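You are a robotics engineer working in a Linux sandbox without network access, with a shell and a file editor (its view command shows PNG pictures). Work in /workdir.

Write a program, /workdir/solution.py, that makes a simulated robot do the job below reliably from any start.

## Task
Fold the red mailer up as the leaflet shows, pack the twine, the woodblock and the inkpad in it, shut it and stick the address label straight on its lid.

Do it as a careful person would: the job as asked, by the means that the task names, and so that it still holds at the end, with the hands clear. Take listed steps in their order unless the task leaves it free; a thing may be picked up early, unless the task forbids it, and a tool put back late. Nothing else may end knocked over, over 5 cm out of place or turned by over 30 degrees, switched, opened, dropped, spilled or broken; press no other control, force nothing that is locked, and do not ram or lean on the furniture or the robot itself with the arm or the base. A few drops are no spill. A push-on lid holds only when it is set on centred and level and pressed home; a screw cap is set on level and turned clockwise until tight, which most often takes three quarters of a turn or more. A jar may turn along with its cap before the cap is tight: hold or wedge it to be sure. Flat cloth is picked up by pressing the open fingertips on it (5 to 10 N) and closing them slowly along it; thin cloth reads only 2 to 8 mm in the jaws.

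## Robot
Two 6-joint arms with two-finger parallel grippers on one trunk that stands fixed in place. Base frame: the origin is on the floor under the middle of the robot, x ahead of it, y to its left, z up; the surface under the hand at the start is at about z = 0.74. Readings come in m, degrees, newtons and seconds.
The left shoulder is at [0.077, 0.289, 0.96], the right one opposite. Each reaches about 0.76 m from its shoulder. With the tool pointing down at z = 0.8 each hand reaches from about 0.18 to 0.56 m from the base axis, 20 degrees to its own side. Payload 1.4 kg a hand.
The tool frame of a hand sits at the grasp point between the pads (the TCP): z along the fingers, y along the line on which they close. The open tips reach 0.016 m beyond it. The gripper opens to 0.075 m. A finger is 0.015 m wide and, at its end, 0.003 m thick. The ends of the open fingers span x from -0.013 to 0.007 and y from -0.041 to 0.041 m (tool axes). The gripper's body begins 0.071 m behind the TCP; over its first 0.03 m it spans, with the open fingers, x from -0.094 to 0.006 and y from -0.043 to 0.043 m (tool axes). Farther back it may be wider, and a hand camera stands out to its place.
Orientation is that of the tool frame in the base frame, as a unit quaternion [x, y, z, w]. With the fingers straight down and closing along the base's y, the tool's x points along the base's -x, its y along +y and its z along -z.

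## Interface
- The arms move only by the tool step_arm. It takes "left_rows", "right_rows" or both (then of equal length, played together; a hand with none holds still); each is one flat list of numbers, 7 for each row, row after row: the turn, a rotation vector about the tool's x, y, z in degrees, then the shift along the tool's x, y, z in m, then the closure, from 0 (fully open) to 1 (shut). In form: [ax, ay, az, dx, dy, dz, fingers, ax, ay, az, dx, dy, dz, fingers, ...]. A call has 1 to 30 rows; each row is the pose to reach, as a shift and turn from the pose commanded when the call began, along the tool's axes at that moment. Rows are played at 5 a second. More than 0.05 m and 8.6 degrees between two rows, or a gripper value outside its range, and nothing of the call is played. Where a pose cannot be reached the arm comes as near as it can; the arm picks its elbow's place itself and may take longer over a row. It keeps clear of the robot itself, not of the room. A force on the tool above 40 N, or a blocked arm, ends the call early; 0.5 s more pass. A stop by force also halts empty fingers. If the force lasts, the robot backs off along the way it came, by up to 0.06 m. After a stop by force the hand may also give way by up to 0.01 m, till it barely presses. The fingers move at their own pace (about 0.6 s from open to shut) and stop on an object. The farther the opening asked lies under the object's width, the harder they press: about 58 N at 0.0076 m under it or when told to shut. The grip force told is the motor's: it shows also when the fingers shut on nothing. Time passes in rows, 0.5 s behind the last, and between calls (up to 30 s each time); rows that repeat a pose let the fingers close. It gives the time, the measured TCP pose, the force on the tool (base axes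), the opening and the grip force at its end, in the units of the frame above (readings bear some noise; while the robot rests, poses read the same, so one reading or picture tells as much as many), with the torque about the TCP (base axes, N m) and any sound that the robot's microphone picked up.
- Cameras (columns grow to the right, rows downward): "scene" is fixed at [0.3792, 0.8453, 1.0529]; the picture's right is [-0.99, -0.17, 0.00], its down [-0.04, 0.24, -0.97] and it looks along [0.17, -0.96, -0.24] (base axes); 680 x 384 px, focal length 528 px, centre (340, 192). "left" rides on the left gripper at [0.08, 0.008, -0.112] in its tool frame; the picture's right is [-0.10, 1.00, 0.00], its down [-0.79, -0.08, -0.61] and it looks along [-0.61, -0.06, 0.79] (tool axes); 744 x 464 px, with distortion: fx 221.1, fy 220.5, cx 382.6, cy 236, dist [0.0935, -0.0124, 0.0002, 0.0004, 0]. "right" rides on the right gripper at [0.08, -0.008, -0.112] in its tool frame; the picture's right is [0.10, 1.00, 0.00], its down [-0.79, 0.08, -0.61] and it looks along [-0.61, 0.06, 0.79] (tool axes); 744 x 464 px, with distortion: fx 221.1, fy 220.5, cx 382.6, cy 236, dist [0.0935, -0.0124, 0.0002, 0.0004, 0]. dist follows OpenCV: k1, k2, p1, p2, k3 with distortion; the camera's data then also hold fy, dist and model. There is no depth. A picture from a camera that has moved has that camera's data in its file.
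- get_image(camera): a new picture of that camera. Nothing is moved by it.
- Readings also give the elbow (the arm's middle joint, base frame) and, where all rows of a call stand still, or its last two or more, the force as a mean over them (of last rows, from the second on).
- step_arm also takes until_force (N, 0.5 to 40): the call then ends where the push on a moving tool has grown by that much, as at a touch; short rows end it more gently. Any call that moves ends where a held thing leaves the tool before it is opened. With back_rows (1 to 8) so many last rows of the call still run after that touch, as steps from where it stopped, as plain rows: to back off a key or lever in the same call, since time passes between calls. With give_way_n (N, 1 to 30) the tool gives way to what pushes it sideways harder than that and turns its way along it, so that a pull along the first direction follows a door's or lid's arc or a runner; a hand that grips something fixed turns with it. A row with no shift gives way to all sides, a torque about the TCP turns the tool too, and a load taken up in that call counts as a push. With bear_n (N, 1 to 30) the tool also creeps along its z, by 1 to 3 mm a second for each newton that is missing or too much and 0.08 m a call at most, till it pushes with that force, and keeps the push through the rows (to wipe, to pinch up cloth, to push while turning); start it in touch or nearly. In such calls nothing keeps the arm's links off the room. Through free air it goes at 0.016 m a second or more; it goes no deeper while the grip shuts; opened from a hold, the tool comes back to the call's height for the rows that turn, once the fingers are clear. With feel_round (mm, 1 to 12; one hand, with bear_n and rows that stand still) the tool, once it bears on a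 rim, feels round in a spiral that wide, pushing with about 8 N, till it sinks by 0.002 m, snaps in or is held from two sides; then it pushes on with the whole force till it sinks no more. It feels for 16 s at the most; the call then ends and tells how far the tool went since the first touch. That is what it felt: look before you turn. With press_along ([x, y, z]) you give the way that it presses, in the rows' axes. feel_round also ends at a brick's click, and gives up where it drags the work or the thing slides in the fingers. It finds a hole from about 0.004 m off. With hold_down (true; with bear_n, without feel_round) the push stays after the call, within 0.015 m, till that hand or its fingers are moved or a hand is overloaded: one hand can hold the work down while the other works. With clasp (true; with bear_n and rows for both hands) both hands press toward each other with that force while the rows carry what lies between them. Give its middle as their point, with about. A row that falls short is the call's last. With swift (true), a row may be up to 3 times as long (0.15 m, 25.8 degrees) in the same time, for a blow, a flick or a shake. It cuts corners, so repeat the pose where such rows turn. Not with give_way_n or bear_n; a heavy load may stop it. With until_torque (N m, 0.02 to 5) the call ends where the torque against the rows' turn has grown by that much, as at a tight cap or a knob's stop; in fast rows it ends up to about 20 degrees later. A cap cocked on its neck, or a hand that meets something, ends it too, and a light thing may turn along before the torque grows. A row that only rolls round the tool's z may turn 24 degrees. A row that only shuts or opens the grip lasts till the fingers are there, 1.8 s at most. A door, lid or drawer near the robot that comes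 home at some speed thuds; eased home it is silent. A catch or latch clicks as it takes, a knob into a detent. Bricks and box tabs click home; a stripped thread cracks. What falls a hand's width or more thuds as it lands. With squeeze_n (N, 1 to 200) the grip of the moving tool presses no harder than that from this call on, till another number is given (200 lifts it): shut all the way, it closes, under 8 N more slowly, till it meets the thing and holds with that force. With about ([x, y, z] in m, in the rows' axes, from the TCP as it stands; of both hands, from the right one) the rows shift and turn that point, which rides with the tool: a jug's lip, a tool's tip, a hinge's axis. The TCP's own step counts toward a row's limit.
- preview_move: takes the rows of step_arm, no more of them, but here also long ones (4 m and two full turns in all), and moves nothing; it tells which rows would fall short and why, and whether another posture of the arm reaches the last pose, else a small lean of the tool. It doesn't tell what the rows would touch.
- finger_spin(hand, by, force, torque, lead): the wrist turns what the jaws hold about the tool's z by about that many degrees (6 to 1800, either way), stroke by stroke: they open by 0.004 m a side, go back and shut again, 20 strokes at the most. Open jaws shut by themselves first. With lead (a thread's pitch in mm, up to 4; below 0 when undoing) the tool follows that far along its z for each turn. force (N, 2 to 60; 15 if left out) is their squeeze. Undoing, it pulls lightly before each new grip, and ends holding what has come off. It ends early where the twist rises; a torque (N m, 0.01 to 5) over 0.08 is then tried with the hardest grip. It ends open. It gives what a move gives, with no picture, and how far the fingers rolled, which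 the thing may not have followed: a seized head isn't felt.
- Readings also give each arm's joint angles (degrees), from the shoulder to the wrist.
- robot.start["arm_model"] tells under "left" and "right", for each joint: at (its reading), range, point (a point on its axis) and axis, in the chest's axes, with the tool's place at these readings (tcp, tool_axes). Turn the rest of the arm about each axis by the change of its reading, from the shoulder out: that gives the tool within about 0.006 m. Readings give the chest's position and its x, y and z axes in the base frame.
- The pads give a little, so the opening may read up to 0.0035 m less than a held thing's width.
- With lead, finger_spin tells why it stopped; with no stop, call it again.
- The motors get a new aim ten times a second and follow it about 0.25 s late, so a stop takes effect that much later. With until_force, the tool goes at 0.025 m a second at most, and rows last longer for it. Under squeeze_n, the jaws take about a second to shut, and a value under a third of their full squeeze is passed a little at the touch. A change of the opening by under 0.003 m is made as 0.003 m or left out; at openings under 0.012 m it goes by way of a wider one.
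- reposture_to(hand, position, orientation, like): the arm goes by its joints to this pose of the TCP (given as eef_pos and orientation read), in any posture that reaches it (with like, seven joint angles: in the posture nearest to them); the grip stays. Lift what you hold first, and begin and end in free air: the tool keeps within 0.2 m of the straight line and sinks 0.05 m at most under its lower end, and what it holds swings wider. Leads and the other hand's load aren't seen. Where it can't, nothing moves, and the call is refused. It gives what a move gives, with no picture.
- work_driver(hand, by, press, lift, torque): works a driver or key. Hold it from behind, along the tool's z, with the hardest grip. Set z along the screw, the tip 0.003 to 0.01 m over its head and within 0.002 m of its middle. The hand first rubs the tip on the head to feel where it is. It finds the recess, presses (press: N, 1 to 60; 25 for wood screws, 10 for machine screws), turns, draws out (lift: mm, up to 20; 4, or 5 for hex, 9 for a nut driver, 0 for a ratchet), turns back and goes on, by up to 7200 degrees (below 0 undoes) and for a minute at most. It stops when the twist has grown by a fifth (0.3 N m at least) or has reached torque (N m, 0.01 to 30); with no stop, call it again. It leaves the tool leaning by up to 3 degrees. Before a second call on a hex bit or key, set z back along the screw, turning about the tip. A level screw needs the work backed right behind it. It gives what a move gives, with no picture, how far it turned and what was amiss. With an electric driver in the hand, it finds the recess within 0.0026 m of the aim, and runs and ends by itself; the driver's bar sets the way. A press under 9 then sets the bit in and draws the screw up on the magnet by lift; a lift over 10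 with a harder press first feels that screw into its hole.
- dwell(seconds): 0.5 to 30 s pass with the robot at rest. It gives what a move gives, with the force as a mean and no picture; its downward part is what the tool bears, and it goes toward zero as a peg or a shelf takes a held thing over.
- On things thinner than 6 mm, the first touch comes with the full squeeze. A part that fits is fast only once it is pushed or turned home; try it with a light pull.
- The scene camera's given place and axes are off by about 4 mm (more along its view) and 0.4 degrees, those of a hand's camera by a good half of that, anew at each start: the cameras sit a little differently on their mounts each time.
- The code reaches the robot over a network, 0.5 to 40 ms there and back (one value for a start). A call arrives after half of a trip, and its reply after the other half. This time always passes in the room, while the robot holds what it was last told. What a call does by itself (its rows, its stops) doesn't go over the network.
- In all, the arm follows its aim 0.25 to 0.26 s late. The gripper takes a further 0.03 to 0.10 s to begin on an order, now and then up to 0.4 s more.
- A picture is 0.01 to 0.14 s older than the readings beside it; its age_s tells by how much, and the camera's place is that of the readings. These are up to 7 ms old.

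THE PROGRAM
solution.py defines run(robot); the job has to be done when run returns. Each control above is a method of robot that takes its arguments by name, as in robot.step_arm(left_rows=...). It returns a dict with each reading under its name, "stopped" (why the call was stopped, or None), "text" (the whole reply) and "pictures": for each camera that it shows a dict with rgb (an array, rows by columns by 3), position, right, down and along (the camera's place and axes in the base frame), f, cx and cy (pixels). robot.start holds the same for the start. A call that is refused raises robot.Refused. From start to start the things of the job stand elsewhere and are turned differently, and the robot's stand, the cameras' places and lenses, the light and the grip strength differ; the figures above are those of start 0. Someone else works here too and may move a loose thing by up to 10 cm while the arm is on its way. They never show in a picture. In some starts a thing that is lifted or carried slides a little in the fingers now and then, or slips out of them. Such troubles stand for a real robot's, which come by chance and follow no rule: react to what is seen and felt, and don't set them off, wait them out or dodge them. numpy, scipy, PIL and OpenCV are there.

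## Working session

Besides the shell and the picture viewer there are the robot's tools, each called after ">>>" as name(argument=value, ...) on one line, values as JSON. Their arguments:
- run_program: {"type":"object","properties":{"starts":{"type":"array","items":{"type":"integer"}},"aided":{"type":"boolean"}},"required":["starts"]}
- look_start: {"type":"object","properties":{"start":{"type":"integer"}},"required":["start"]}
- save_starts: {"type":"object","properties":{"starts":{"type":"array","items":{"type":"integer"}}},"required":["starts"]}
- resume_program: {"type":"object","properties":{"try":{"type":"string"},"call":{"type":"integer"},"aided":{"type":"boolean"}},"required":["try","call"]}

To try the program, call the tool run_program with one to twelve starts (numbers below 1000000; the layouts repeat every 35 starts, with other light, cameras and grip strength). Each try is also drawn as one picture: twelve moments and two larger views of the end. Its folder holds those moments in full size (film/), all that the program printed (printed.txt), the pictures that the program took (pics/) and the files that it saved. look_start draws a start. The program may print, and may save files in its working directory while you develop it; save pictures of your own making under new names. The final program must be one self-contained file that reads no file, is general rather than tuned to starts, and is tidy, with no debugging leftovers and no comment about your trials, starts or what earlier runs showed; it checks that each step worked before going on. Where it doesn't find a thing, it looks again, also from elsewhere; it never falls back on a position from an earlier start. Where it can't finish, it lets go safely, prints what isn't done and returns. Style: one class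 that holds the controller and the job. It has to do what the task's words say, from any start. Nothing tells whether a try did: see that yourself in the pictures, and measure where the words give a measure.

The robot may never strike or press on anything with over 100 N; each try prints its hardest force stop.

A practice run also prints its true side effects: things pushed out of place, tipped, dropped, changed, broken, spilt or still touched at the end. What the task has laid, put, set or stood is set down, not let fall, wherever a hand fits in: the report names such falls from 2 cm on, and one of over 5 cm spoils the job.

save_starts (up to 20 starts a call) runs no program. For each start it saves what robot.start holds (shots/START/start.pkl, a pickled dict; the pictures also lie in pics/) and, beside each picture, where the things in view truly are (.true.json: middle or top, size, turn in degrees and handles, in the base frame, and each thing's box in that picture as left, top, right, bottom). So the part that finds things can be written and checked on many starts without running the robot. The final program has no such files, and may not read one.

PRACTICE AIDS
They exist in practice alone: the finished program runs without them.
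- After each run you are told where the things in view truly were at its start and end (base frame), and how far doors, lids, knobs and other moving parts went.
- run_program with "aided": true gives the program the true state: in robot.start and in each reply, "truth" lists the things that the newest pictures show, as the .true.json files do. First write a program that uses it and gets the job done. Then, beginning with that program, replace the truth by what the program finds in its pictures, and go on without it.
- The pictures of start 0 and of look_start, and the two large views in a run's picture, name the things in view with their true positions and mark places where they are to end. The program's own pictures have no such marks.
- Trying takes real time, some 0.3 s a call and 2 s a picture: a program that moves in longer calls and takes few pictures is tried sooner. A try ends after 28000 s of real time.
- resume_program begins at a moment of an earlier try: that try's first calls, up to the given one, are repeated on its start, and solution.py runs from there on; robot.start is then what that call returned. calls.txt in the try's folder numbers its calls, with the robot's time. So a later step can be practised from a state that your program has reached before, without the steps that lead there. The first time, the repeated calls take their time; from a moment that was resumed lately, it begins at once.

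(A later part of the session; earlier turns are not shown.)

```bash
cd /workdir; cat src/10_core.py src/05_plan.py src/70_work.py; cat tools/sites.py
```

```text
class Job:
    """The controller of both arms, its estimate of them and of the mailer, and the steps of the job."""

    def __init__(self, robot):
        self.robot = robot
        self.now = robot.start
        self.cmd = {hand: self.read(hand) for hand in HANDS}
        self.gap = dict.fromkeys(HANDS, OPEN)
        self.mirror = 1
        self.things, self.sites = {}, {}
        self.porter = {**dict.fromkeys(GOODS, LEFT), "label": RIGHT}
        self.seated, self.clicks = False, 0
        self.map = dict.fromkeys(("edge", "low", "tall"), np.ones(MAP.shape[:2]))
        self.balance = {}
        self.x = np.r_[ARM_USUAL, ARM_USUAL, np.zeros(12 + len(CREASES))]
        self.cov = np.diag(np.r_[ARM_SPREAD, ARM_SPREAD, [0.4] * 3, [4, 4, 8], [0.1] * (6 + len(CREASES))] ** 2)

    # ------------------------------------------------------------------ moving

    def take(self, reply):
        """Keep a reply's readings, and count the clicks of tabs that go home."""
        self.now = reply
        self.clicks += reply["text"].count("click")

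    def read(self, hand):
        return pose(self.now[f"{hand}_eef_pos"], Rotation.from_quat(self.now[f"{hand}_orientation"]).as_matrix())

    def real(self, hand, reading):
        """The fingertips' real pose for a tool pose as the motors have it."""
        return true_tool(hand, self.x[PART[hand]], arm_angles(hand, reading)[0]) @ pose(TIP)

    def as_read(self, hand, tip):
        """The tool pose that the motors must have for the fingertips to be at a real pose."""
        reading = tip @ pose(-TIP)
        for _ in range(3):
            q = arm_angles(hand, reading)[0]
            reading = tip @ pose(-TIP) @ inv(true_tool(hand, self.x[PART[hand]], q)) @ arm_chain(hand, q)[2]
        return reading

    def tip(self, hand):
        return self.real(hand, self.read(hand))

    def aim(self, hand):
        return self.real(hand, self.cmd[hand])

    def pushing(self, hand, tip, force, point=None):
        """Where to aim the fingertips so that the soft joints leave them at a pose, pushing with a force."""
        q = arm_angles(hand, self.as_read(hand, tip))[0]
        points, axes, _ = arm_chain(hand, q)
        torques = (axes * np.cross((tip[:3, 3] if point is None else point) - points, force)).sum(1)
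        return self.real(hand, arm_chain(hand, q + torques / STIFFNESS)[2])

    def ahead(self, hand, tip):
        """Where to aim the fingertips so that they get to a pose if they trail their aim as they do now."""
        lag = self.aim(hand)[:3, 3] - self.tip(hand)[:3, 3]
        return pose(lag * min(1.0, 0.022 / (norm(lag) + 1e-9))) @ tip

    def margin(self, hand, tip):
        return arm_angles(hand, self.as_read(hand, tip))[1]

    def legs(self, hand, stations, speed):
        """For stations (fingertip poses, or pairs of pose and gap), the motor pose, the gap and the rows needed."""
        legs, last, gap = [], self.cmd[hand], self.gap[hand]
        for station in stations:
            tip, gap = station if isinstance(station, tuple) else (station, gap)
            goal = last if tip is None else within_reach(hand, self.as_read(hand, tip))
            step, last = inv(last) @ goal, goal
            legs.append((goal, gap, int(max(norm(step[:3, 3]) * 5 / speed, norm(turn_of(step)) / 8.3)) + 1))
        return legs

    def rows_to(self, hand, legs):
        rows = [(self.cmd[hand], self.gap[hand])]
        for goal, new_gap, count in legs:
            last, gap = rows[-1]
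            rows += [(blend(last, goal, t), gap + t * (new_gap - gap)) for t in np.arange(1, count + 1) / count]
        return rows[1:]

    def play(self, paths, speed=0.24, carrying=False, in_step=False):
        """Move hands through their stations together. Returns whether all of it was played."""
        legs = {hand: self.legs(hand, stations, speed) for hand, stations in paths.items()}
        if in_step:
            legs = {hand: [(*own[:2], max(own[2], other[2])) for own, other in zip(legs[hand], legs[OTHER[hand]])]
                    for hand in HANDS}
        rows = {hand: self.rows_to(hand, own) for hand, own in legs.items()}
        length = max(map(len, rows.values()))
        rows = {hand: own + own[-1:] * (length - len(own)) for hand, own in rows.items()}
        for first in range(0, length, 30):
            flat, begin = {}, dict(self.cmd)
            for hand, own in rows.items():
                steps = [(inv(begin[hand]) @ T, gap) for T, gap in own[first:first + 30]]
                flat[f"{hand}_rows"] = [float(v) for D, gap in steps
                                        for v in (*turn_of(D), *D[:3, 3], np.clip(1 - gap / OPEN, 0, 1))]
                self.cmd[hand], self.gap[hand] = own[first:first + 30][-1]
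            self.take(self.robot.step_arm(**flat))
            if self.now["stopped"] or "out of reach" in self.now["text"]:
                row = re.search(r"row (\d+)(.*left the tool|: the arm can't|: joint)", self.now["text"])
                self.reset_aims()
                played = first + int(row[1]) - ("tool" in row[2]) if row else length
                if carrying or played >= length:
                    return False
                # Card that gives way between the fingers, or a row that falls short, is no reason to stop.
                rest = {hand: rows[hand][played:] if hand in rows else [(begin[hand], self.gap[hand])]
                        for hand in HANDS}
                return self.play({hand: [(self.real(hand, T), gap) for T, gap in rest[hand]] for hand in HANDS})
        return True

    def reset_aims(self):
        """After a stop, aim each arm at where it has come to rest, so that its aim is known again."""
        for hand in HANDS:
            self.cmd[hand] = self.read(hand)
            point, turn, like = (list(self.now[f"{hand}_{key}"]) for key in ("eef_pos", "orientation", "joint angles"))
            with suppress(self.robot.Refused):
                self.take(self.robot.reposture_to(hand=hand, position=point, orientation=turn, like=like))

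    def move(self, hand, *stations, **options):
        return self.play({hand: stations}, **options)

    def fingers(self, hand, gap):
        self.move(hand, (None, gap), None, None)

    def wait(self, seconds):
        self.take(self.robot.dwell(seconds=seconds))

    def settle(self, hand, tip):
        """Make up for what the joints fall short of a pose in free air."""
        for _ in range(3):
            miss = inv(self.tip(hand)) @ tip
            near = norm(miss[:3, 3]) < 0.0025 and norm(turn_of(miss)) < 1.5
            if near or not self.move(hand, self.aim(hand) @ blend(np.eye(4), miss, 0.8)):
                break

    def room_gaps(self, balls):
        """For each fixed obstacle, its distance from each ball."""
        gaps = {"trunk": block_gap(balls, *TRUNK),
                "tall": map_value(self.map["tall"], balls) - balls[..., 3] + 0.3 * (balls[..., 2] - TABLE)}
        if "label" in self.things:
            gaps["feeder"] = block_gap(balls, *feeder_block(self.things["label"]))
        return gaps

    def gaps(self, hand, balls):
        """For each obstacle, its distance from each of an arm's balls."""
        other = OTHER[hand]
        gaps = self.room_gaps(balls)
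        gaps.update({name: block_gap(balls, placed(self.things[name]), [*THINGS[name][3][0][0].max(0), 0.018])
                     for name in GOODS if name in self.things})
        gaps.update({name: panel_gap(balls, name, T) for name, T in panel_frames(self.box(), self.angles()).items()})
        gaps["arm"] = ball_gap(balls, arm_balls(other, self.tip(other), self.gap[other]))
        gaps["table"] = balls[..., 2] - balls[..., 3] - TABLE
        return gaps

    def clearance(self, hand, tips, gap, but=(), load=(-0.03, 0.0)):
        """For each pose, the arm's least distance from an obstacle. load: how far ahead a held ball is, its radius."""
        balls = np.array([[*arm_balls(hand, tip, gap), [*apply(tip, [0, 0, load[0]]), load[1]]] for tip in tips])
        return np.min([gaps for name, gaps in self.gaps(hand, balls).items() if name not in but], axis=0).min(1)

    def ease(self, hand, tips, gap, but=()):
        """How much room each of some poses leaves, to obstacles and (2 mm for a degree) to the joints' limits."""
        return np.minimum(self.clearance(hand, tips, gap, but), [0.002 * self.margin(hand, tip) for tip in tips])

    def route(self, hand, goal, gap, berth=0.025, **options):
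        """Fingertip poses along a short way to a goal that gives all that is known a berth, narrower if need be.

        Ways grow from both ends through random postures, the nearest first, until two of them meet."""
        def tips_at(*postures):
            return np.array([true_tool(hand, self.x[PART[hand]], q) @ pose(TIP) for q in postures])

        def trace(a, b):
            return tips_at(*np.linspace(a, b, int(np.abs((b - a) * JOINT_LEVER).sum() / 2) + 2)[1:])

        def length(*knots):
            return norm(np.diff(knots, axis=0) * JOINT_LEVER, axis=1).sum()

        def free(tips):
            needed = np.min([np.minimum(c + 6 * berth * norm(tips[:, :3, 3] - T[:3, 3], axis=1), berth)
                             for c, T in zip(at_ends, ends)], axis=0)
            return (self.clearance(hand, tips, gap, **options) > needed - 0.003).all()

        def cut_short(knots):
            far = next(i for i in reversed(range(len(knots))) if i < 2 or free(trace(knots[0], knots[i])))
            return [*trace(knots[0], knots[far]), *cut_short(knots[far:])] if far else []

        first, last = (arm_angles(hand, within_reach(hand, self.as_read(hand, T)))[0] for T in (self.aim(hand), goal))
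        ends = tips_at(first, last)
        at_ends = self.clearance(hand, ends, gap, **options)
        rng, trees = np.random.default_rng(0), ([[first]], [[last]])
        vias = [first + share * (last - first) + spread * rng.normal([0, -20, 0, 0, 0, 0], 25)
                for share, spread in zip(rng.uniform(-0.2, 1.2, 700).clip(0, 1), np.linspace(0.03, 1, 700))]
        vias = np.clip(vias, Q_LOW + [9, 9, 30, 9, 9, 9], Q_HIGH - 9)
        for via in [last, *sorted(vias, key=lambda via: length(first, via, last))]:
            if free(tips_at(via)):
                for tree in trees:
                    way = min(tree, key=lambda way: length(way[-1], via) + 0.3 * length(*way))
                    if free(trace(way[-1], via)):
                        tree.append([*way, via])
                there, back = (tree[-1] for tree in trees)
                if there[-1] is back[-1]:
                    return [*cut_short(there + back[-2::-1])[1:-1:2], goal]
        if berth < 0.02:
            raise Trouble(f"there is no free way for the {hand} hand")
        return self.route(hand, goal, gap, berth - 0.015, **options)

    def go(self, hand, goal, gap=0.0):
        """Travel through free air, with a wider berth if held up. A nearly straight arm is given time to settle."""
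        for berth in (0.025, 0.055, 0.04, 0.025):
            if self.move(hand, *[(tip, gap) for tip in self.route(hand, goal, max(gap, self.gap[hand]), berth)]):
                if self.now[f"{hand}_joint angles"][3] < 45:
                    self.wait(3)
                return
            self.note('go failed', berth)  # dev
        raise Trouble(f"the {hand} hand is held up on its way")

    def park(self, *hands, gap=0.0):
        """Take hands out of the way, to where their cameras overlook the table, or later the box."""
        for hand in hands:
            side = SIDE[hand]
            out = np.clip(side * self.box()[1, 3] - 0.05, 0, 0.09)
            x, y, lean = (0.33, 0.3, 45) if self.seated else (0.29, 0.34, 15)
            self.go(hand, pose([x - out / 2, side * (y + out), 0.94], hand_axes(-55 * side, lean)), gap)

    def retreat(self, hand, *stations):
        """Take a hand off the work, anew if a jolt stops it before it has got away."""
        first = self.tip(hand)
        for _ in range(3):
            if self.move(hand, *stations, speed=0.12) or norm((self.tip(hand) - first)[:3, 3]) > 0.025:
                return

    def let_go(self, hand, gap, back=0.05):
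        """Stop pushing, open the fingers and draw them straight back."""
        self.retreat(hand, (self.tip(hand), gap), None, self.tip(hand) @ pose([0, 0, -back]))

    def lift(self, *hands, height=0.025):
        self.play({hand: [raised(self.tip(hand), height)] for hand in hands})

    def press(self, hand, tip, force=18.0):
        """Set the shut fingertips on the card and bear down on it."""
        self.go(hand, raised(tip, 0.012))
        self.settle(hand, raised(tip, 0.012))
        self.move(hand, raised(tip, -0.002), None, self.pushing(hand, tip, -force * UP), speed=0.05)

    # ------------------------------------------------------------------ seeing

    def view(self, camera, picture=None):
        """A picture with its colours balanced on the table's wood, and the camera's estimated pose."""
        picture = picture or self.robot.get_image(camera=camera)["pictures"][camera]
        if camera not in self.balance:
            view = make_view(picture, 1)
            rgb = sample(view["rgb"], project(view, ground_grid((0.48, -0.05), 0.25, 0.01, TABLE)))
            ratio = WOOD / np.median(np.r_[rgb[is_wood(rgb) & (rgb[..., 0] < 250)], [WOOD]], axis=0)
            self.balance[camera] = ratio / ratio[0]
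        view = make_view(picture, self.balance[camera])
        view.update(camera=camera, given=view["pose"], slack=np.full(6, 0.01), robot=robot_mask(view["rgb"]))
        if camera in HANDS:
            view["q"] = arm_angles(camera, self.read(camera))[0]
            view["lag"] = arm_angles(camera, self.cmd[camera])[0] - view["q"]
            view["slack"] = SLACK + 0.1 * np.abs(view["lag"])
        view["pose"] = self.camera_pose(view, self.x)
        view["straight"] = straighten(view)
        return view

    @staticmethod
    def camera_pose(view, x):
        e = x[PART[view["camera"]]]
        if view["camera"] == "scene":
            return view["given"] @ pose(e[3:] / 1000, turned(e[:3]))
        mount = camera_mount(view["camera"]) @ pose(e[9:12] / 1000, turned(e[6:9]))
        return true_tool(view["camera"], e, view["q"] - FLEX * view["lag"]) @ mount

    def box(self, x=None):
        """The mailer's frame: the middle of its base, halfway through the card."""
        e = (self.x if x is None else x)[PART["box"]]
        return pose(e[3:] / 1000, turned([e[0], e[1], 0]) @ rot("z", e[2]))

    def angles(self, x=None):
        return dict(zip(CREASES, (self.x if x is None else x)[56:]))

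    def forget(self, index, spread, value=None):
        self.cov[index, :] = self.cov[:, index] = 0
        self.cov[index, index] = spread ** 2
        if value is not None:
            self.x[index] = value

    def expect(self, crease, angle, spread):
        self.forget(CREASE_AT[crease], spread, angle)

    def box_moved(self, mm, degrees, place=None):
        """Widen the doubt about where the mailer lies, around a new place (x, y, yaw) if one is given."""
< truncated lines 287-289 >
...  for index, spread in zip(range(50, 56), (0.05, 0.05, degrees, mm, mm, 0.1)):
            self.forget(index, spread)

    def find_edges(self, view, frames, reach):
        """Match the model's outline with the picture. Gives samples, their room points, found pixels, normals."""
        eye = view["pose"][:3, 3]
        T = np.array([frames[name] for name in EDGE_PANEL])
        middle = np.einsum("nij,nj->ni", T[:, :3, :3], EDGE_POINT) + T[:, :3, 3]
        out, face = np.einsum("nij,nj->ni", T[:, :3, :3], EDGE_NORMAL), T[:, :3, 2]
        along = np.cross(face, out)
        aside = unit(np.cross(along, middle - eye))
        aside *= np.sign((aside * out).sum(1))[:, None]
        facing = np.sign(((eye - middle) * face).sum(1))
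        points = middle + face * CARD / 2 * np.where(EDGE_CUT, facing, np.sign((aside * face).sum(1)))[:, None]
        pixel = norm(points - eye, axis=1) / view["focal"][0]
        beside = points + aside * pixel[:, None] * np.array([-1.5, 1.5, 3.5])[:, None, None]
        hits, depths = first_hit(frames, eye, beside)
        cut_shows = EDGE_CUT & (-facing * (aside * face).sum(1) * CARD > pixel) & (depths[1] > 0.97)
        inner_faces = np.array([apply(inv(frame), eye)[2] > 0 for frame in frames.values()] + [False])
        deeper = (facing < 0) & inner_faces[hits[2]]
        clear = (hits[0] == EDGE_INDEX) & ((hits[1:] < 0).all(0) | cut_shows | deeper | EDGE_CUT & (hits == 0).all(0))
        at = project(view, points)
        tangent = unit(project(view, points + 0.001 * along) - at)
        normal = np.c_[tangent[:, 1], -tangent[:, 0]]
        normal *= np.sign(((project(view, points + 0.001 * aside) - at) * normal).sum(1))[:, None]
        steps = np.arange(-reach - 2, reach + 2.01, 0.5)
        across = at[:, None] + steps[:, None] * normal[:, None]
        strip = sample(view["rgb"], across)
        level = strip[..., 0] - np.where(deeper, 2.4, 1.25)[:, None] * strip[..., 1]
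        ends = is_card(strip)[:, :-8] & (level[:, 7:-1] < 0.62 * level[:, :-8]) & (strip[:, 8:, 0] > 0)
        before, fall, after = (level[:, k:k - 8] - level[:, k + 2:k - 6] for k in (2, 3, 4))
        peaks = ends & (fall > 5) & (fall >= before) & (fall > after) & (sample(view["robot"], across)[:, 8:] == 0)
        best = np.arange(len(at)), (peaks * fall / (1 + (steps[4:-4] / reach) ** 2)).argmax(1)
        good = clear & peaks[best]
        shift = steps[best[1] + 4] + 0.25 * (after - before)[best] / np.maximum((2 * fall - before - after)[best], 1e-6)
        return np.flatnonzero(good), points[good], (at + shift[:, None] * normal)[good], normal[good]

    def edge_equations(self, view, x, reach):
        """Misses of the model's outline in a picture (pixels), and how they change with the estimate."""
        view["pose"] = camera = self.camera_pose(view, x)
        frames = panel_frames(self.box(x), self.angles(x))
        found, points, pixels, normals = self.find_edges(view, frames, reach)
        at = project(view, points)
        slope = np.stack([((project(view, points + 1e-4 * d) - at) * normals).sum(1) / 1e-4 for d in np.eye(3)], 1)
        J = np.zeros((len(found), len(x)))
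        part = PART[view["camera"]]
        for k in range(part.start, part.stop):
            nudged = self.camera_pose(view, x + 0.01 * (np.arange(len(x)) == k))
            J[:, k] = ((apply(camera @ inv(nudged), points) - points) * slope).sum(1) / 0.01
        J[:, 50:53] = np.radians(np.cross(points - frames["base"][:3, 3], slope))
        J[:, 53:56] = slope / 1000
        for name in CREASES:
            _, hinge, axis, _ = PANELS[name]
            carried = np.isin(EDGE_PANEL[found], [n for n in CREASES if name in lineage(n)])
            swing = np.cross(frames[name][:3, :3] @ axis, points - apply(frames[name], hinge))
            J[:, CREASE_AT[name]] = carried * np.radians((swing * slope).sum(1))
        trust = np.where(EDGE_CUT[found], 1.0, 0.5)
        return np.nan_to_num(((pixels - at) * normals).sum(1) * trust), np.nan_to_num(J * trust[:, None])

    def fit(self, views, reach=12):
        """Update the estimate with pictures of the mailer. Returns how many edge points agree with it.

        Each picture has six more unknowns of its own, for how the arm's joints give at that moment."""
        size, parts = len(self.x), [PART[view["camera"]].start + np.arange(6) for view in views]
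        prior = np.linalg.inv(block_diag(self.cov, *(np.diag(view["slack"] ** 2) for view in views)))
        known = np.r_[self.x, np.zeros(6 * len(views))]
        mixes = np.array([np.eye(size, len(known))] * len(views))
        for i, part in enumerate(parts):
            mixes[i, part, size + 6 * i + np.arange(6)] = 1
        x = known.copy()
        for span in [r for r in (32, 32, 20, 12, 12, 7, 4, 3, 3) if r <= reach]:
            equations = [self.edge_equations(view, mix @ x, span) for view, mix in zip(views, mixes)]
            misses = np.concatenate([miss for miss, _ in equations])
            J = np.concatenate([slopes @ mix for (_, slopes), mix in zip(equations, mixes)])
            weights = 1 / (max(0.6, span / 5) ** 2 + misses ** 2) / 4
            information = prior + J.T @ (weights[:, None] * J)
            x += np.linalg.solve(information, J.T @ (weights * misses) + prior @ (known - x))
        self.x, self.cov = x[:size], np.linalg.inv(information)[:size, :size]
        self.fitted = x[size:], misses  # dev
        for view, mix in zip(views, mixes):
            view["pose"] = self.camera_pose(view, mix @ x)
        return int((np.abs(misses) < 1).sum())

    def likeness(self, views, x):
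        frames = panel_frames(self.box(x), self.angles(x))
        return sum(overlap(view, frames) for view in views)

    def climb(self, views, x, ranges, rounds):
        """Search some entries of an estimate (index: lowest and highest value) for the silhouette that fits best."""
        rng, index = np.random.default_rng(0), list(ranges)
        low, high = np.reshape(list(ranges.values()), (-1, 2)).T
        best = self.likeness(views, x)
        for size in np.geomspace(0.5, 0.015, rounds * len(index)):
            trial = x.copy()
            step = size * (high - low) * rng.normal(size=len(index)) * rng.random(len(index)) ** 2
            trial[index] = np.clip(x[index] + step, low, high)
            score = self.likeness(views, trial)
            if score > best + 3:
                x, best = trial, score
        return x, best

    def look(self, *cameras, scan=()):
        """Take pictures and update the estimate: first by the silhouette, which finds a mailer that was moved and
        the creases to scan (name, lowest and highest angle), then by the edges."""
        views = [self.view(camera) for camera in cameras or HANDS]
        steady = [view for view in views if view["slack"].max() < 0.45] or views
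        creases = {CREASE_AT[crease]: limits for crease, *limits in scan}
        x, best = self.climb(steady, self.x, creases, 60)
        shifts = {index: (x[index] - far, x[index] + far) for index, far in ((52, 35), (53, 110), (54, 110))}
        moved, score = self.climb(steady, x, {**creases, **shifts}, 150)
        self.gain = score - best  # dev
        if 10 < np.abs(moved - x)[52:55] @ [3, 1, 1] < (score - best - 100) / 12:
            x = moved
            self.box_moved(4, 2, place_of(self.box(x)))
        for crease in set(CREASES) - set(self.flat_panels()):
            self.cov[CREASE_AT[crease], CREASE_AT[crease]] += 1 if abs(self.angles()[crease]) < 5 else 9
        for crease, _, _ in scan:
            self.expect(crease, x[CREASE_AT[crease]], 4)
        self.fit(views)
        return views

    def at(self, point, heading=0.0, lean=0.0, tilt=0.0, frame=None):
        """A fingertip pose from mailer coordinates in mm, mirrored left to right if the work is."""
        if self.mirror < 0:
            heading, tilt = 180 - heading, -tilt
        frame = self.box() if frame is None else frame
        return frame @ pose(np.multiply(point, [self.mirror, 1, 1]) / 1000, hand_axes(heading, lean, tilt))

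    def lid(self, angle=None):
        """The lid's frame, now or at an angle: the middle of its crease, z along the lid, y out of its outer face."""
        angles = self.angles() if angle is None else {"back": 90, "lid": angle}
        return panel_frames(self.box(), angles)["lid"] @ pose([0, 0.114, 0], rot("x", -90))

    def way(self, vector):
        """A direction or force from mailer axes, mirrored likewise."""
        return self.box()[:3, :3] @ np.multiply(vector, [self.mirror, 1, 1])
# Poses from which the left hand's camera gauges its arm: shift from the middle of the work, heading, lean, tilt.
GAUGING = [(0, 0.07, 0.12, -60, 15, 0), (0.05, 0.19, 0.1, -100, 15, -10), (-0.02, 0.16, 0.11, -80, 40, 10),
           (0.1, 0.05, 0.06, -40, 35, 0), (0.05, 0, 0.05, 0, 15, -20), (-0.07, 0.06, 0.045, -30, -8, 0),
           (0, 0.02, 0.045, -110, 20, 25), (-0.01, 0.12, 0.1, -10, 0, 15)]

# How the right hand sweeps an ear in: the ear's angle, the fingertips' place (mm), heading, lean and tilt.
EAR_STROKES = {
    "back": [(-55, (114, 106, 30), 104, 31, 54), (20, (123, 51, 29), 92, 31, 53), (50, (112, 34, 23), 87, 36, 53),
             (85, (92, 23, 22), 84, 39, 52), (115, (72, 25, 20), 84, 39, 52), (140, (58, 34, 19), 82, 41, 52),
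             (162, (51, 46, 19), 79, 45, 52)],
    "front": [(-55, (113, -102, 32), 122, 37, 21), (20, (123, -45, 32), 122, 37, 21), (50, (112, -28, 32), 122, 37, 21),
              (85, (92, -20, 32), 122, 37, 21), (115, (73, -20, 32), 128, 35, 20), (140, (59, -24, 31), 136, 32, 17),
              (162, (51, -34, 31), 142, 30, 16)],
}

# How a wing and the tuck flap are folded: angle, the finger's distance from the crease (mm), and gap (mm) or force (N).
WING_STROKE = (0, 41, 0), (30, 41, 22), (60, 39, 48), (90, 35, 56), (115, 31, 46), (140, 28, 32)
TUCK_STROKE = (0, 43, 1), (15, 43, 4), (45, 43, 5), (75, 42, 6), (105, 39, 6), (125, 37, 7), (140, 36, 7)

# The sites where the mailer is worked on: the best place, the hands' most awkward poses there (point in mm,
# heading, lean, tilt), the outline that lies on the table and the points that need the table under them.
SIDE_POSES = [((228, -25, 8), 90, 10, 45)] + [stroke[k][1:] for stroke in EAR_STROKES.values() for k in (0, 2, 6)]
FLAT = EDGE_POINT[EDGE_CUT][::4]
FLAPS = FLAT[np.abs(FLAT[:, 1]) < 0.058]
BASE = FLAPS.clip(-0.09, 0.09)
CORNERS = [(-88, -50), (88, -50), (-88, 56), (88, 56)]
SITES = {
    "walls": ((0.43, -0.03, 6),
              {RIGHT: [((30, -135, 8), 0, 0, 45), ((22, -135, 8), 0, 0, 45), ((30, -72, 4), 0, 12, -25)],
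               LEFT: [((0, 288, 8), 0, 0, -48), ((0, 25, 197), 0, 16, -10), ((0, 228, 167), 0, 0, -40),
                      ((22, 15, 20), 0, 0, -36), ((-69, -59, 62), 0, 27, -2)]},
              FLAT, [(30, -125), (-35, 282), (0, 285), (-70, -56), (-70, 56)]),
    RIGHT: ((0.44, 0.0, -80),
            {RIGHT: [*SIDE_POSES, ((85, 30, 34), 90, 18, 0), ((60, 0, 60), 90, 30, 0)],
             LEFT: [((-50, -56, 23), 0, 27, 0)]},
            FLAPS, CORNERS),
    LEFT: ((0.44, -0.04, -100),
           {RIGHT: [((85, 0, 6), 90, 30, 0)],
            LEFT: [((-x, y, z), 180 - heading, lean, -tilt) for (x, y, z), heading, lean, tilt in SIDE_POSES]},
           FLAPS.clip(None, 0.09), CORNERS),
    "lid": ((0.42, 0.0, -105), {RIGHT: [((132, 83, 168), 180, 60, 9), ((0, -25, 90), 180, 25, -40)],
                                LEFT: [((-120, 72, 130), 180, -60, -6), ((24, -55, 102), 90, 18, 0),
                                       ((18, -36, 88), 90, 36, 0), ((24, -28, 10), 90, 18, 0),
                                       ((-55, -15, 76), 180, -60, -72)]},
            BASE, CORNERS),
}

# Spots on the flat blank (mm) that fingertips may bear on to slide it, and the point that it is turned about.
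BLANK_SPOTS = [(s * x, y, 2) for s in (-1, 1) for x, y in ((185, 0), (117, 0), (108, -80), (108, 80), (98, 180),
                                                           (50, -85), (45, 248), (45, 170), (50, 0), (50, 85))]
HUB = np.array([0.0, 0.055, 0.0])



    # ------------------------------------------------------------------ the job

    def steps(self):
        return [("find the things", self.survey),
                ("lay the blank ready", self.lay_ready),
                ("raise the front wall", self.raise_front),
                ("raise the back wall", self.raise_back),
                ("square both walls", self.square_walls),
                ("fold the right side", self.fold_right),
                ("fold the left side", self.fold_left),
                *[(f"pack the {name}", lambda name=name: self.pack(name)) for name in GOODS],
                ("fold the wings", self.fold_wings),
                ("shut the lid", self.tuck_in),
                ("stick the label on", self.stick_label)]

    def clear_hands(self):
        """Set down what is carried, let go of everything and take both hands away."""
        for hand in HANDS:
            try:
                for name in GOODS:
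                    if self.porter[name] == hand and self.holds(name):
                        tip = self.tip(hand)
                        self.put_down(name, raised(tip, self.level(tip[:2, 3]) + 0.005 - tip[2, 3]))
                self.let_go(hand, max(self.now[f"{hand}_finger_gap"] + 0.01, 0.02), 0.03)
                self.park(hand, gap=self.gap[hand])
            except (Trouble, self.robot.Refused) as trouble:
                print(f"The {hand} hand stays where it is: {trouble}.")

    def work(self):
        """Do the steps in order, as far as they succeed."""
        steps = self.steps()
        for index, (_, step) in enumerate(steps):
            try:
                step()
            except (Trouble, self.robot.Refused, ValueError, cv2.error) as trouble:
                print(f"Stopped, as {trouble}. Not done: {', '.join(name for name, _ in steps[index:])}.")
                break
        self.clear_hands()

import sys,pickle,numpy as np,glob,os,time
src=''.join(open(f).read() for f in sorted(glob.glob('/workdir/src/*.py')) if os.path.basename(f)[0]!='9')
exec(src); sys.stdout=_out
class R:
    def __init__(s,n): s.start=pickle.load(open(f'/workdir/shots/{n}/start.pkl','rb'))
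def load(run,ck):
    n=int(run.split('start')[1])%35
    j=Dev(R(n)); j.__dict__.update(pickle.load(open(f'/workdir/runs/{run}/ck_{ck:02d}.pkl','rb'))[1]); return j
if __name__=='__main__' and len(sys.argv)>1:
  for run in sys.argv[1:]:
    j=load(run,1); print(run,j.things['label']*[1000,1000,1])
    u,poses,o,s=SITES[RIGHT]
    extra=[((85,30,34),90,18,0),((60,0,60),90,30,0),((85,0,6),90,30,0)]
    for P in (poses,{**poses,RIGHT:poses[RIGHT]+extra}):
        p=j.choose_site(u,P,o,s)
        print('    margins',np.array([j.margin(RIGHT,j.at(*st,placed(p))) for st in poses[RIGHT]+extra]),'%.0f'%j.margin(LEFT,j.at(*poses[LEFT][0],placed(p))))
```

```bash
cd /workdir; cat src/00_head.py; cat /tmp/a0.txt /tmp/b0.txt
```

```text
"""Folds the red mailer, packs twine, woodblock and inkpad in it, shuts it and sticks the address label on its lid.

A model of the mailer's panels is fitted to the cameras' pictures throughout. The same fit gauges the soft arms, so that
poses are given as real fingertip poses, mostly in the mailer's own coordinates. Card springs back, so every crease is
folded far past the angle at which it is to rest.
"""
import re
from contextlib import suppress
from itertools import product

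import cv2
import numpy as np
from numpy.linalg import norm
from scipy.linalg import block_diag
from scipy.spatial.transform import Rotation

HANDS = LEFT, RIGHT = "left", "right"
SIDE = {"left": 1.0, "right": -1.0}
OTHER = {"left": "right", "right": "left"}
DOWN = np.diag([-1.0, 1.0, -1.0])
UP = np.array([0.0, 0.0, 1.0])
TABLE = 0.74
FEEDER = 0.075
LABEL_SPOT = np.array([0.018, 0.0, 0.0585])
OPEN = 0.075
TIP = np.array([0.0, 0.0, 0.0155])

# Arm: joint ranges (degrees), joint stiffness (N m a degree) and link lengths (m).
Q_LOW = np.array([-148.0, -88.0, 2.0, -88.0, 2.0, -118.0])
Q_HIGH = np.array([173.0, 118.0, 175.0, 88.0, 178.0, 118.0])
STIFFNESS = np.radians([250.0, 330.0, 270.0, 20.0, 18.0, 12.0])
SLACK = np.array([0.03, 0.03, 0.03, 0.1, 0.1, 0.1])
FLEX = 0.12
JOINT_LEVER = np.array([0.45, 0.4, 0.4, 0.25, 0.2, 0.2])
SHOULDER, UPPER, FORE, FORE_OFF, WRIST, HAND, HAND_OFF = 0.0202, 0.264, 0.2448, 0.06, 0.0735, 0.1668, 0.044


def rot(axis, degrees):
    """Rotation matrix about "x", "y", "z" or a given unit vector."""
    if isinstance(axis, str):
        axis = np.eye(3)["xyz".index(axis)]
    return cv2.Rodrigues(np.radians(degrees) * np.asarray(axis, float))[0]


def pose(p=(0.0, 0.0, 0.0), R=None):
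    T = np.eye(4)
    T[:3, 3] = p
    if R is not None:
        T[:3, :3] = R
    return T


def inv(T):
    return pose(-T[:3, :3].T @ T[:3, 3], T[:3, :3].T)


def apply(T, points):
    return np.asarray(points, float) @ T[:3, :3].T + T[:3, 3]


def raised(T, height):
    return pose(height * UP) @ T


def cos_sin(degrees):
    return np.array([np.cos(np.radians(degrees)), np.sin(np.radians(degrees))])


def turn_of(R):
    """Rotation vector in degrees."""
    return Rotation.from_matrix(R[:3, :3]).as_rotvec(degrees=True)


def turned(vector):
    """Rotation matrix of a rotation vector in degrees."""
    return cv2.Rodrigues(np.radians(np.asarray(vector, float)))[0]


def unit(v):
    v = np.asarray(v, float)
    return v / norm(v, axis=-1, keepdims=True)


def wrap(degrees, period=360.0):
    return (degrees + period / 2) % period - period / 2


def blend(A, B, t):
    return pose(A[:3, 3] + t * (B[:3, 3] - A[:3, 3]), A[:3, :3] @ turned(t * turn_of(inv(A) @ B)))


def arm_base(hand):
    return np.array([0.06, 0.3 * SIDE[hand], 0.96])


def arm_chain(hand, q):
    """Points on the six joint axes, the axes, and the tool's pose."""
    s = SIDE[hand]
    R = rot("z", -s * q[0])
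    points, axes = [arm_base(hand)], [-s * UP]
    for link, angle in (([SHOULDER, 0, 0], q[1]), ([0, 0, UPPER], q[2]), ([-FORE_OFF, 0, FORE], q[3])):
        points.append(points[-1] + R @ link)
        axes.append(R[:, 1])
        R = R @ rot("y", angle)
    points += [points[-1] + WRIST * R[:, 2]] * 2
    axes.append(-s * R[:, 0])
    R = R @ rot("x", -s * (q[4] - 90))
    axes.append(-s * R[:, 2])
    R = R @ rot("z", -s * q[5])
    return np.array(points), np.array(axes), pose(points[-1] + R @ [HAND_OFF, 0, HAND], R)


def arm_angles(hand, T):
    """Joint angles for a tool pose, and how many degrees they stay inside their ranges."""
    s = SIDE[hand]
    wrist = apply(T, [-HAND_OFF, 0, -HAND]) - arm_base(hand)
    heading = np.degrees(np.arctan2(wrist[1], wrist[0]))
    R = rot("z", -heading) @ T[:3, :3]
    pitch = np.degrees(np.arctan2(R[0, 2], R[2, 2])) % 360
    swing = np.degrees(np.arcsin(np.clip(-R[1, 2], -1, 1)))
    roll = np.degrees(np.arctan2(R[1, 0], R[1, 1]))
    out = np.hypot(*wrist[:2]) - SHOULDER - WRIST * np.sin(np.radians(pitch))
    up = wrist[2] - WRIST * np.cos(np.radians(pitch))
    fore = np.hypot(FORE, FORE_OFF)
    cosine = (out ** 2 + up ** 2 - UPPER ** 2 - fore ** 2) / (2 * UPPER * fore)
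    bend = np.arccos(np.clip(cosine, -1, 1))
    lift = np.degrees(np.arctan2(out, up) - np.arctan2(fore * np.sin(bend), UPPER + fore * np.cos(bend)))
    elbow = np.degrees(bend + np.arctan2(FORE_OFF, FORE))
    q = np.array([-s * heading, lift, elbow, pitch - lift - elbow, 90 - s * swing, -s * roll])
    margin = min((q - Q_LOW).min(), (Q_HIGH - q).min(), np.degrees(bend) - 12 - 100 * max(cosine - 1, 0))
    return q, margin


def within_reach(hand, T):
    """A tool pose, turned a little about the fingertips if a joint would be at its limit."""
    for _ in range(16):
        if arm_angles(hand, T)[1] > 1:
            return T
        T = max((T @ pose(TIP, rot(axis, step)) @ pose(-TIP) for axis in "xyz" for step in (-1.5, 1.5)),
                key=lambda near: arm_angles(hand, near)[1])
    raise Trouble(f"the {hand} arm cannot reach that far")


def hand_axes(heading, lean=0.0, tilt=0.0):
    """Tool orientation. The gripper's bulge faces the heading; lean swings the fingertips toward the heading,
    tilt swings them to its left."""
    return rot("z", heading) @ rot("x", tilt) @ rot("y", -lean) @ DOWN


def hand_balls(gap):
    """Balls (x, y, z, radius in tool axes) that cover fingers, gripper body and camera."""
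    balls = [(x, side * (gap * 500 + r / 2), z, r) for side in (-1, 1) for x, z, r in
             ((0, 8, 7), (-5, -8, 11), (-5, -28, 13), (-24, -28, 13), (-6, -54, 17), (-30, -54, 17), (-55, -56, 16),
              (-80, -64, 16))]
    balls += [(x, y, -80, 17) for x in (-8, -32, -56, -80) for y in (-29, 0, 29)]
    balls += [(-44, 0, z, 32) for z in (-105, -135, -165, -195)] + [(-85, 0, -100, 20)]
    balls += [(x, 0, -122, 10) for x in (0, 20, 40, 60)] + [(85, 0, -120, 17)]
    return np.array(balls) / 1000


def arm_balls(hand, tip, gap):
    """Balls that cover a hand with its fingertips at a pose, and its arm."""
    tool = tip @ pose(-TIP)
    points, axes, _ = arm_chain(hand, arm_angles(hand, tool)[0])
    balls = hand_balls(gap)
    out = SIDE[hand] * axes[4]
    wrist = [(*(points[4] + 0.06 * out), 0.038), (*((points[3] + points[4]) / 2 + 0.04 * out), 0.035)]
    arm = [(*(points[3] + t * (points[2] - points[3])), 0.042 + 0.018 * t ** 2) for t in np.linspace(0, 1, 6)]
    arm += [(*(points[2] + t * (points[1] - points[2])), 0.045) for t in (0.2, 0.4)]
    return np.r_[np.c_[apply(tool, balls[:, :3]), balls[:, 3]], wrist, arm]


def block_gap(balls, frame, half):
    """Distance from each ball to a block with the given half sizes."""
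    beyond = np.abs(apply(inv(frame), balls[..., :3])) - half
    return norm(beyond.clip(0), axis=-1) + beyond.max(-1).clip(None, 0) - balls[..., 3]


def ball_gap(a, b):
    return (norm(a[..., None, :3] - b[:, :3], axis=-1) - b[:, 3]).min(-1) - a[..., 3]


TRUNK = (pose([0.055, 0, 0.848]), np.array([0.115, 0.5, 0.033]))


085_105 0 | woo>l(495,345) r55/55 e94/62
085_106 1 | twi>l(535,340) r54/52 e61/53 | woo>l(565,255) r52/52 e15/49 | ink>l(305,335) r52/52 e60/59
098_352 2 | ink>l(600,240) r53/53 e59/33
090_143 3 | woo>l(535,265) r53/53 e63/102 | twi>l(295,265) r54/54 e39/58 | ink>l(585,190) r51/51 e71/47
083_74 4 | ink>l(535,240) r55/55 e30/54 | twi>l(495,320) r55/54 e65/62
085_110 5 | ink>l(535,265) r53/53 e46/68 | twi>l(295,265) r54/54 e77/55 | woo>l(585,190) r51/51 e65/46
085_111 6 | ink>l(490,350) r55/54 e64/49 | woo>l(335,350) r54/54 e81/81
104_427 7 | twi>l(620,270) r100/40 e13/16
109_498 8 | twi>l(375,295) r51/51 e70/88
090_114 9 | ink>l(540,255) r52/52 e72/70
082_45 10 | woo>l(540,305) r57/52 e66/44 | twi>l(350,375) r53/53 e56/81 | ink>l(595,235) r53/53 e39/38
090_151 11 | woo>l(535,265) r53/53 e71/84 | ink>l(625,260) r52/52 e27/46 | twi>l(285,260) r52/52 e38/59
085_117 12 | twi>l(535,265) r53/53 e51/50 | ink>l(590,195) r57/54 e43/44 | woo>l(300,270) r52/52 e18/66
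085_118 13 | woo>l(555,215) r53/53 e22/105 | ink>l(265,215) r49/49 e61/45 | twi>l(615,150) r55/53 e29/14
085_119 14 | ink>l(560,210) r53/53 e21/61 | twi>l(275,205) r52/52 e100/53 | woo>l(635,165) r60/52 e40/45
085_120 15 | ink>l(470,310) r52/52 e77/66 | woo>l(560,310) r95/55 e-10/30
090_156 16 | woo>l(540,265) r55/55 e35/70 | ink>l(595,195) r55/54 e72/43 | twi>l(295,265) r54/54 e54/59
090_122 17 | woo>l(490,295) r53/53 e77/132 | twi>l(335,290) r53/53 e48/72 | ink>l(555,235) r56/53 e25/43
090_158 18 | twi>l(490,305) r52/52 e18/58 | ink>l(545,235) r54/54 e42/49
083_54 19 | twi>l(540,295) r52/52 e79/90
090_160 20 | ink>l(550,220) r54/54 e40/63 | twi>l(285,220) r52/52 e78/51 | woo>l(595,145) r54/52 e-15/29
086_126 21 | woo>l(335,305) r53/53 e57/76 | twi>l(515,290) r52/52 e43/56
086_127 22 | woo>l(535,265) r53/52 e18/52 | ink>l(300,270) r53/53 e66/57
086_128 23 | woo>l(540,260) r52/52 e52/55 | twi>l(335,295) r52/52 e71/64 | ink>l(485,315) r46/43 e56/44
090_129 24 | woo>l(525,370) r52/52 e30/60 | twi>l(615,370) r105/52 e81/27
090_165 25 | twi>l(340,340) r52/52 e65/80 | woo>l(545,270) r51/51 e6/39 | ink>l(505,350) r56/54 e32/54
090_166 26 | woo>l(505,380) r52/52 e44/71 | ink>l(590,350) r56/55 e52/49 | twi>l(375,410) r35/35 e-3/64
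083_62 27 | ink>l(325,410) r54/54 e92/81 | woo>l(495,390) r56/53 e59/48
090_168 28 | ink>l(560,215) r51/51 e52/68 | woo>l(630,160) r54/54 e55/41 | twi>l(700,215) r120/54 e42/22
083_64 29 | ink>l(625,280) r53/53 e47/42 | twi>l(305,335) r52/52 e70/69
083_65 30 | ink>l(315,260) r54/54 e54/65 | woo>l(540,260) r44/44 e66/48
083_66 31 | woo>l(540,280) r52/52 e53/70 | twi>l(475,370) r53/53 e46/76
083_67 32 | woo>l(295,265) r54/54 e83/54 | ink>l(515,265) r37/37 e57/38
086_138 33 | twi>r(265,-565) r52/52 e60/32 | ink>r(265,-675) r120/75 e54/35 | woo>r(305,-750) r195/50 e70/41
086_173 33 | twi>r(265,-520) r39/39 e60/37 | woo>l(280,25) r0/0 e68/58 | ink>r(290,-485) r8/8 e52/10
083_69 34 | twi>l(290,215) r55/55 e58/57 | ink>l(585,215) r54/54 e56/77 | woo>l(265,150) r32/32 e75/20
```

```bash
cd /workdir; cat src/80_dev.py; cat tools/ed.py; cat exp/to1.py exp/all.py; python3 tools/aside.py 112_558 112_545 086_173
```

```text
import pickle, base64, time, traceback, sys, io, zlib
np.set_printoptions(precision=0, suppress=True, linewidth=220, formatter={'float':lambda v:'%.0f'%v})
TRUE_NAME={'front':'front wall','back':'back wall','lid':'lid','tuck':'tuck flap'}
for _s in ('left','right'):
    TRUE_NAME.update({f'{_s} {a}':f'{_s} {b}' for a,b in {'front ear':'front ear','back ear':'back ear','outer':'outer wall','top':'wall top','inner':'inner wall','wing':'lid wing'}.items()})
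SHORT={n:(n if ' ' not in n else n[0].upper()+n.split(' ',1)[1].replace('front ear','fe').replace('back ear','be')) for n in TRUE_NAME}
def draw_model(view, frames, sc=1):
    im=np.ascontiguousarray(view['rgb'].clip(0,255).astype(np.uint8)[:,:,::-1])
    if sc!=1: im=cv2.resize(im,None,fx=sc,fy=sc,interpolation=cv2.INTER_CUBIC)
    P=np.array([apply(frames[n],p) for n,p in zip(EDGE_PANEL,EDGE_POINT)])
    vis=first_hit(frames,view['pose'][:3,3],P)[1]>0.97
    for u in project(view,P[vis]):
        if np.isfinite(u).all() and abs(u).max()<3000: cv2.circle(im,tuple((((u+.5)*sc-.5)*16).astype(int)),12,(255,255,0),-1,cv2.LINE_AA,4)
    return im
def where(n=2): return '<'.join(f.name for f in traceback.extract_stack()[::-1] if f.name not in ('where','move','play','step_arm','call','look','recheck','<lambda>','fingers','go','legs','<dictcomp>'))[:22]
class Tap:
    def __init__(s,robot,j): s.r=robot; s.j=j; s.start=robot.start; s.Refused=robot.Refused
    def __getattr__(s,name):
        def call(**k):
            o=getattr(s.r,name)(**k); j=s.j
            if name!='get_image': j.T={}
            for t in o.get('truth',[]):
                old=j.TT.get(t['name']); w=[f.name for f in traceback.extract_stack()]
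                if old and 'centre' in t and t['name'] in('red mailer',) and norm(np.subtract(t['centre'],old['centre']))>.006 and {'go','pack'}&set(w): print('   BUMP[%.0f]'%j.now['time_s'],1000*np.subtract(t['centre'],old['centre']),'go' in w,where())
            j.T.update({t['name']:t for t in o.get('truth',[])}); j.TT.update(j.T)
            if name!='get_image':
                extra=[l for l in o['text'].split('\n') if not l.startswith(('left_','right_','chest','time_s')) and 'joints allow' not in l and 'so far' not in l and 'mean' not in l]
                if extra: print('   !![%.0f]'%o['time_s'],' / '.join(extra).replace('the commanded pose is now the measured one','').replace('approached as far as the arm can','').replace('(the readings are from after the stop)','')[:200],where())
            return o
        return call
class Dev(Job):
    warn=False; n=0; stage=0; lastb=None
    def true_angles(self): return {n:self.T['red mailer '+t]['now'] for n,t in TRUE_NAME.items() if 'red mailer '+t in self.T}
    def note(self,*a): print('[%.0f]'%self.now['time_s'],*a)
    def seen(self,name,like,place):
        t=self.TT.get('address label' if name=='label' else name)
        e='' if not t else 'err %s %.0f z%.0f tilt%s'%(1000*(place[:2]-t['centre'][:2]),wrap(place[2]-t['yaw'],{'twine':1,'inkpad':90,'woodblock':180}.get(name,360)),1000*t['centre'][2],t['tilt'])
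        self.note(' seen',name,'%.2f'%like,1000*place[:2],e)
    def view(self,camera,picture=None):
        v=super().view(camera,picture); self.n+=1; v['n']=self.n
        VIEWS.append({k:a for k,a in v.items() if k not in('rgb','straight','robot')}|{'jpg':cv2.imencode('.jpg',v['rgb'][:,:,::-1].clip(0,255).astype(np.uint8),[1,95])[1],'t':self.now['time_s'],'T':dict(self.T)})
        return v
    def look(self,*c,scan=()):
        x0,c0=self.x.copy(),self.cov.copy()
        V=super().look(*c,scan=scan); m=self.T.get('red mailer'); A=self.true_angles(); e=self.angles()
        LOOKS.append(dict(n=[v['n'] for v in V],x0=x0,cov0=c0,x=self.x.copy(),scan=scan,T=dict(self.T),t=self.now['time_s'],where=where()))
        d=m and (place_of(self.box())-[*m['centre'][:2],m['yaw']])*[1000,1000,1]
        bad=' '.join('%s %.0f/%.0f'%(SHORT[n],e[n],a) for n,a in A.items() if abs(e[n]-a)>8 and 'top' not in n and 'inner' not in n or n in [s[0] for s in scan])
        if bad or m and (max(abs(d[:2]))>7 or abs(wrap(d[2]))>2): self.note(' look#%d'%V[0]['n'],where(),'err',d,bad)
        return V
    def show_map(self,V):
        O=np.array([sample(v['rgb'],project(v,MAP)) for v in V]); M=self.map
        im=np.take_along_axis(O,((O[...,0]-O[...,2])/(O.sum(-1)+30)*O[...,0]+.05*O[...,0]).argmax(0)[None,...,None],0)[0].clip(0,255).astype(np.uint8)[:,:,::-1].copy()
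        im[abs(M['edge'])<.003]=255,0,0; im[abs(M['low']-.005)<.003]=0,160,0; im[abs(M['tall']+.005)<.003]=255,0,255
        cv2.imwrite('map.jpg',im.transpose(1,0,2)[::-1,::-1])
    def say(self,tag,hands=()):
        ang=self.true_angles(); m=self.T.get('red mailer')
        new={n:a for n,a in ang.items() if abs(a-SHOWN.get(n,0))>1.4}; SHOWN.update(new)
        hs=''.join(' |%s %s F%s g%.1f/%.0f'%(h[0],1000*(inv(self.box())@self.tip(h))[:3,3],np.array(self.now[h+'_contact_force'])@self.box()[:3,:3],1000*self.now[h+'_finger_gap'],self.now[h+'_grip_force']) for h in hands)
        b=m and np.array([1000*m['centre'][0],1000*m['centre'][1],m['yaw'],m['tilt']]); nb=m and (self.lastb is None or abs(b-self.lastb).max()>2.5)
        if nb: self.lastb=b
        self.note(tag+':',' '.join('%s %.0f'%(SHORT[n],a) for n,a in new.items()),'|box %s'%b if nb else '',hs)
    def legs(self,h,st,sp):
        T=[x[0] if isinstance(x,tuple) else x for x in st]; T=[arm_angles(h,self.as_read(h,t)) for t in T if t is not None]
        if T and min(e[1] for e in T)<1: self.note('REACH',h,*min(T,key=lambda e:e[1]),where())
        return super().legs(h,st,sp)
    def save(self,tag):
        d={k:v for k,v in self.__dict__.items() if k not in('robot','now')}
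        self.now=self.robot.dwell(seconds=0.5)
        pickle.dump((self.now['time_s'],d),open(f'ck_{tag}.pkl','wb'))
    def load(self):
        t=self.now['time_s']; tt,d=min(pickle.loads(zlib.decompress(base64.b64decode(SAVED))),key=lambda e:abs(e[0]-t))
        self.__dict__.update(d)
    def chain(self,stop=99):
        for i,(name,step) in enumerate(self.steps()):
            if self.stage<=i<stop:
                self.note('=====',i,name,'real %.0f'%(time.time()-T0)); step(); self.stage=i+1; self.save('%02d'%(i+1))
        if stop==99: self.clear_hands(); self.note('DONE')
def run(robot):
    global T0
    j=Dev(robot); T0=time.time(); j.robot=Tap(robot,j); j.T={t['name']:t for t in robot.start.get('truth',[])}; j.TT=dict(j.T)
    if robot.start['time_s']>0.5: j.load()
    try: experiment(j)
    except Exception as e: j.note('EXC',repr(e),[f'{f.name}: {f.line[:60]}' for f in traceback.extract_tb(e.__traceback__)[1:] if f.name not in ('move','play','rows_to','chain','<dictcomp>')][-3:])
    for c in (*HANDS,'scene'): cv2.imwrite(f'end_{c}.jpg',draw_model(j.view(c),panel_frames(j.box(),j.angles())))
    SHOWN.clear(); j.say('END real %.0f'%(time.time()-T0))
    m=j.TT.get('red mailer')
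    if m: print('  rel',*['%s %s %.0f t%d'%(n[:3],1000*apply(inv(placed([*m['centre'][:2],m['yaw']])),j.TT[n]['centre']),wrap(j.TT[n]['yaw']-m['yaw']),j.TT[n]['tilt']) for n in (*GOODS,'address label') if n in j.TT])
    pickle.dump((VIEWS,LOOKS),open('looks.pkl','wb'))
    sys.stdout=_out; open('log.txt','w').write(_log.getvalue())
SHOWN={};VIEWS=[];LOOKS=[]
_out=sys.stdout;_log=sys.stdout=io.StringIO()
def sub(p,*pairs):
    p='/workdir/src/'+p+'.py'; s=open(p).read()
    for a,b in pairs:
        assert a in s,(p,a); s=s.replace(a,b)
    open(p,'w').write(s)
def span(p,a,b,new):
    p='/workdir/src/'+p+'.py'; s=open(p).read(); i=s.index(a); k=s.index(b,i) if b else len(s)
    open(p,'w').write(s[:i]+new+s[k:])
def experiment(j): j.chain(1)
def experiment(j):
    j.seated=bool(j.seated); j.chain()
112_558 33 | twi>r(265,-525) r44/44 e60/37 | ink>r(295,-490) r12/11 e54/12 | woo>l(325,40) r-0/-0 e72/75
112_545 20 | ink>l(555,215) r54/54 e39/60 | twi>l(290,215) r55/52 e86/44 | woo>l(600,140) r55/52 e-15/11
086_173 33 | twi>r(265,-520) r39/39 e60/37 | woo>l(280,25) r0/0 e68/58 | ink>r(290,-485) r8/8 e52/10
```

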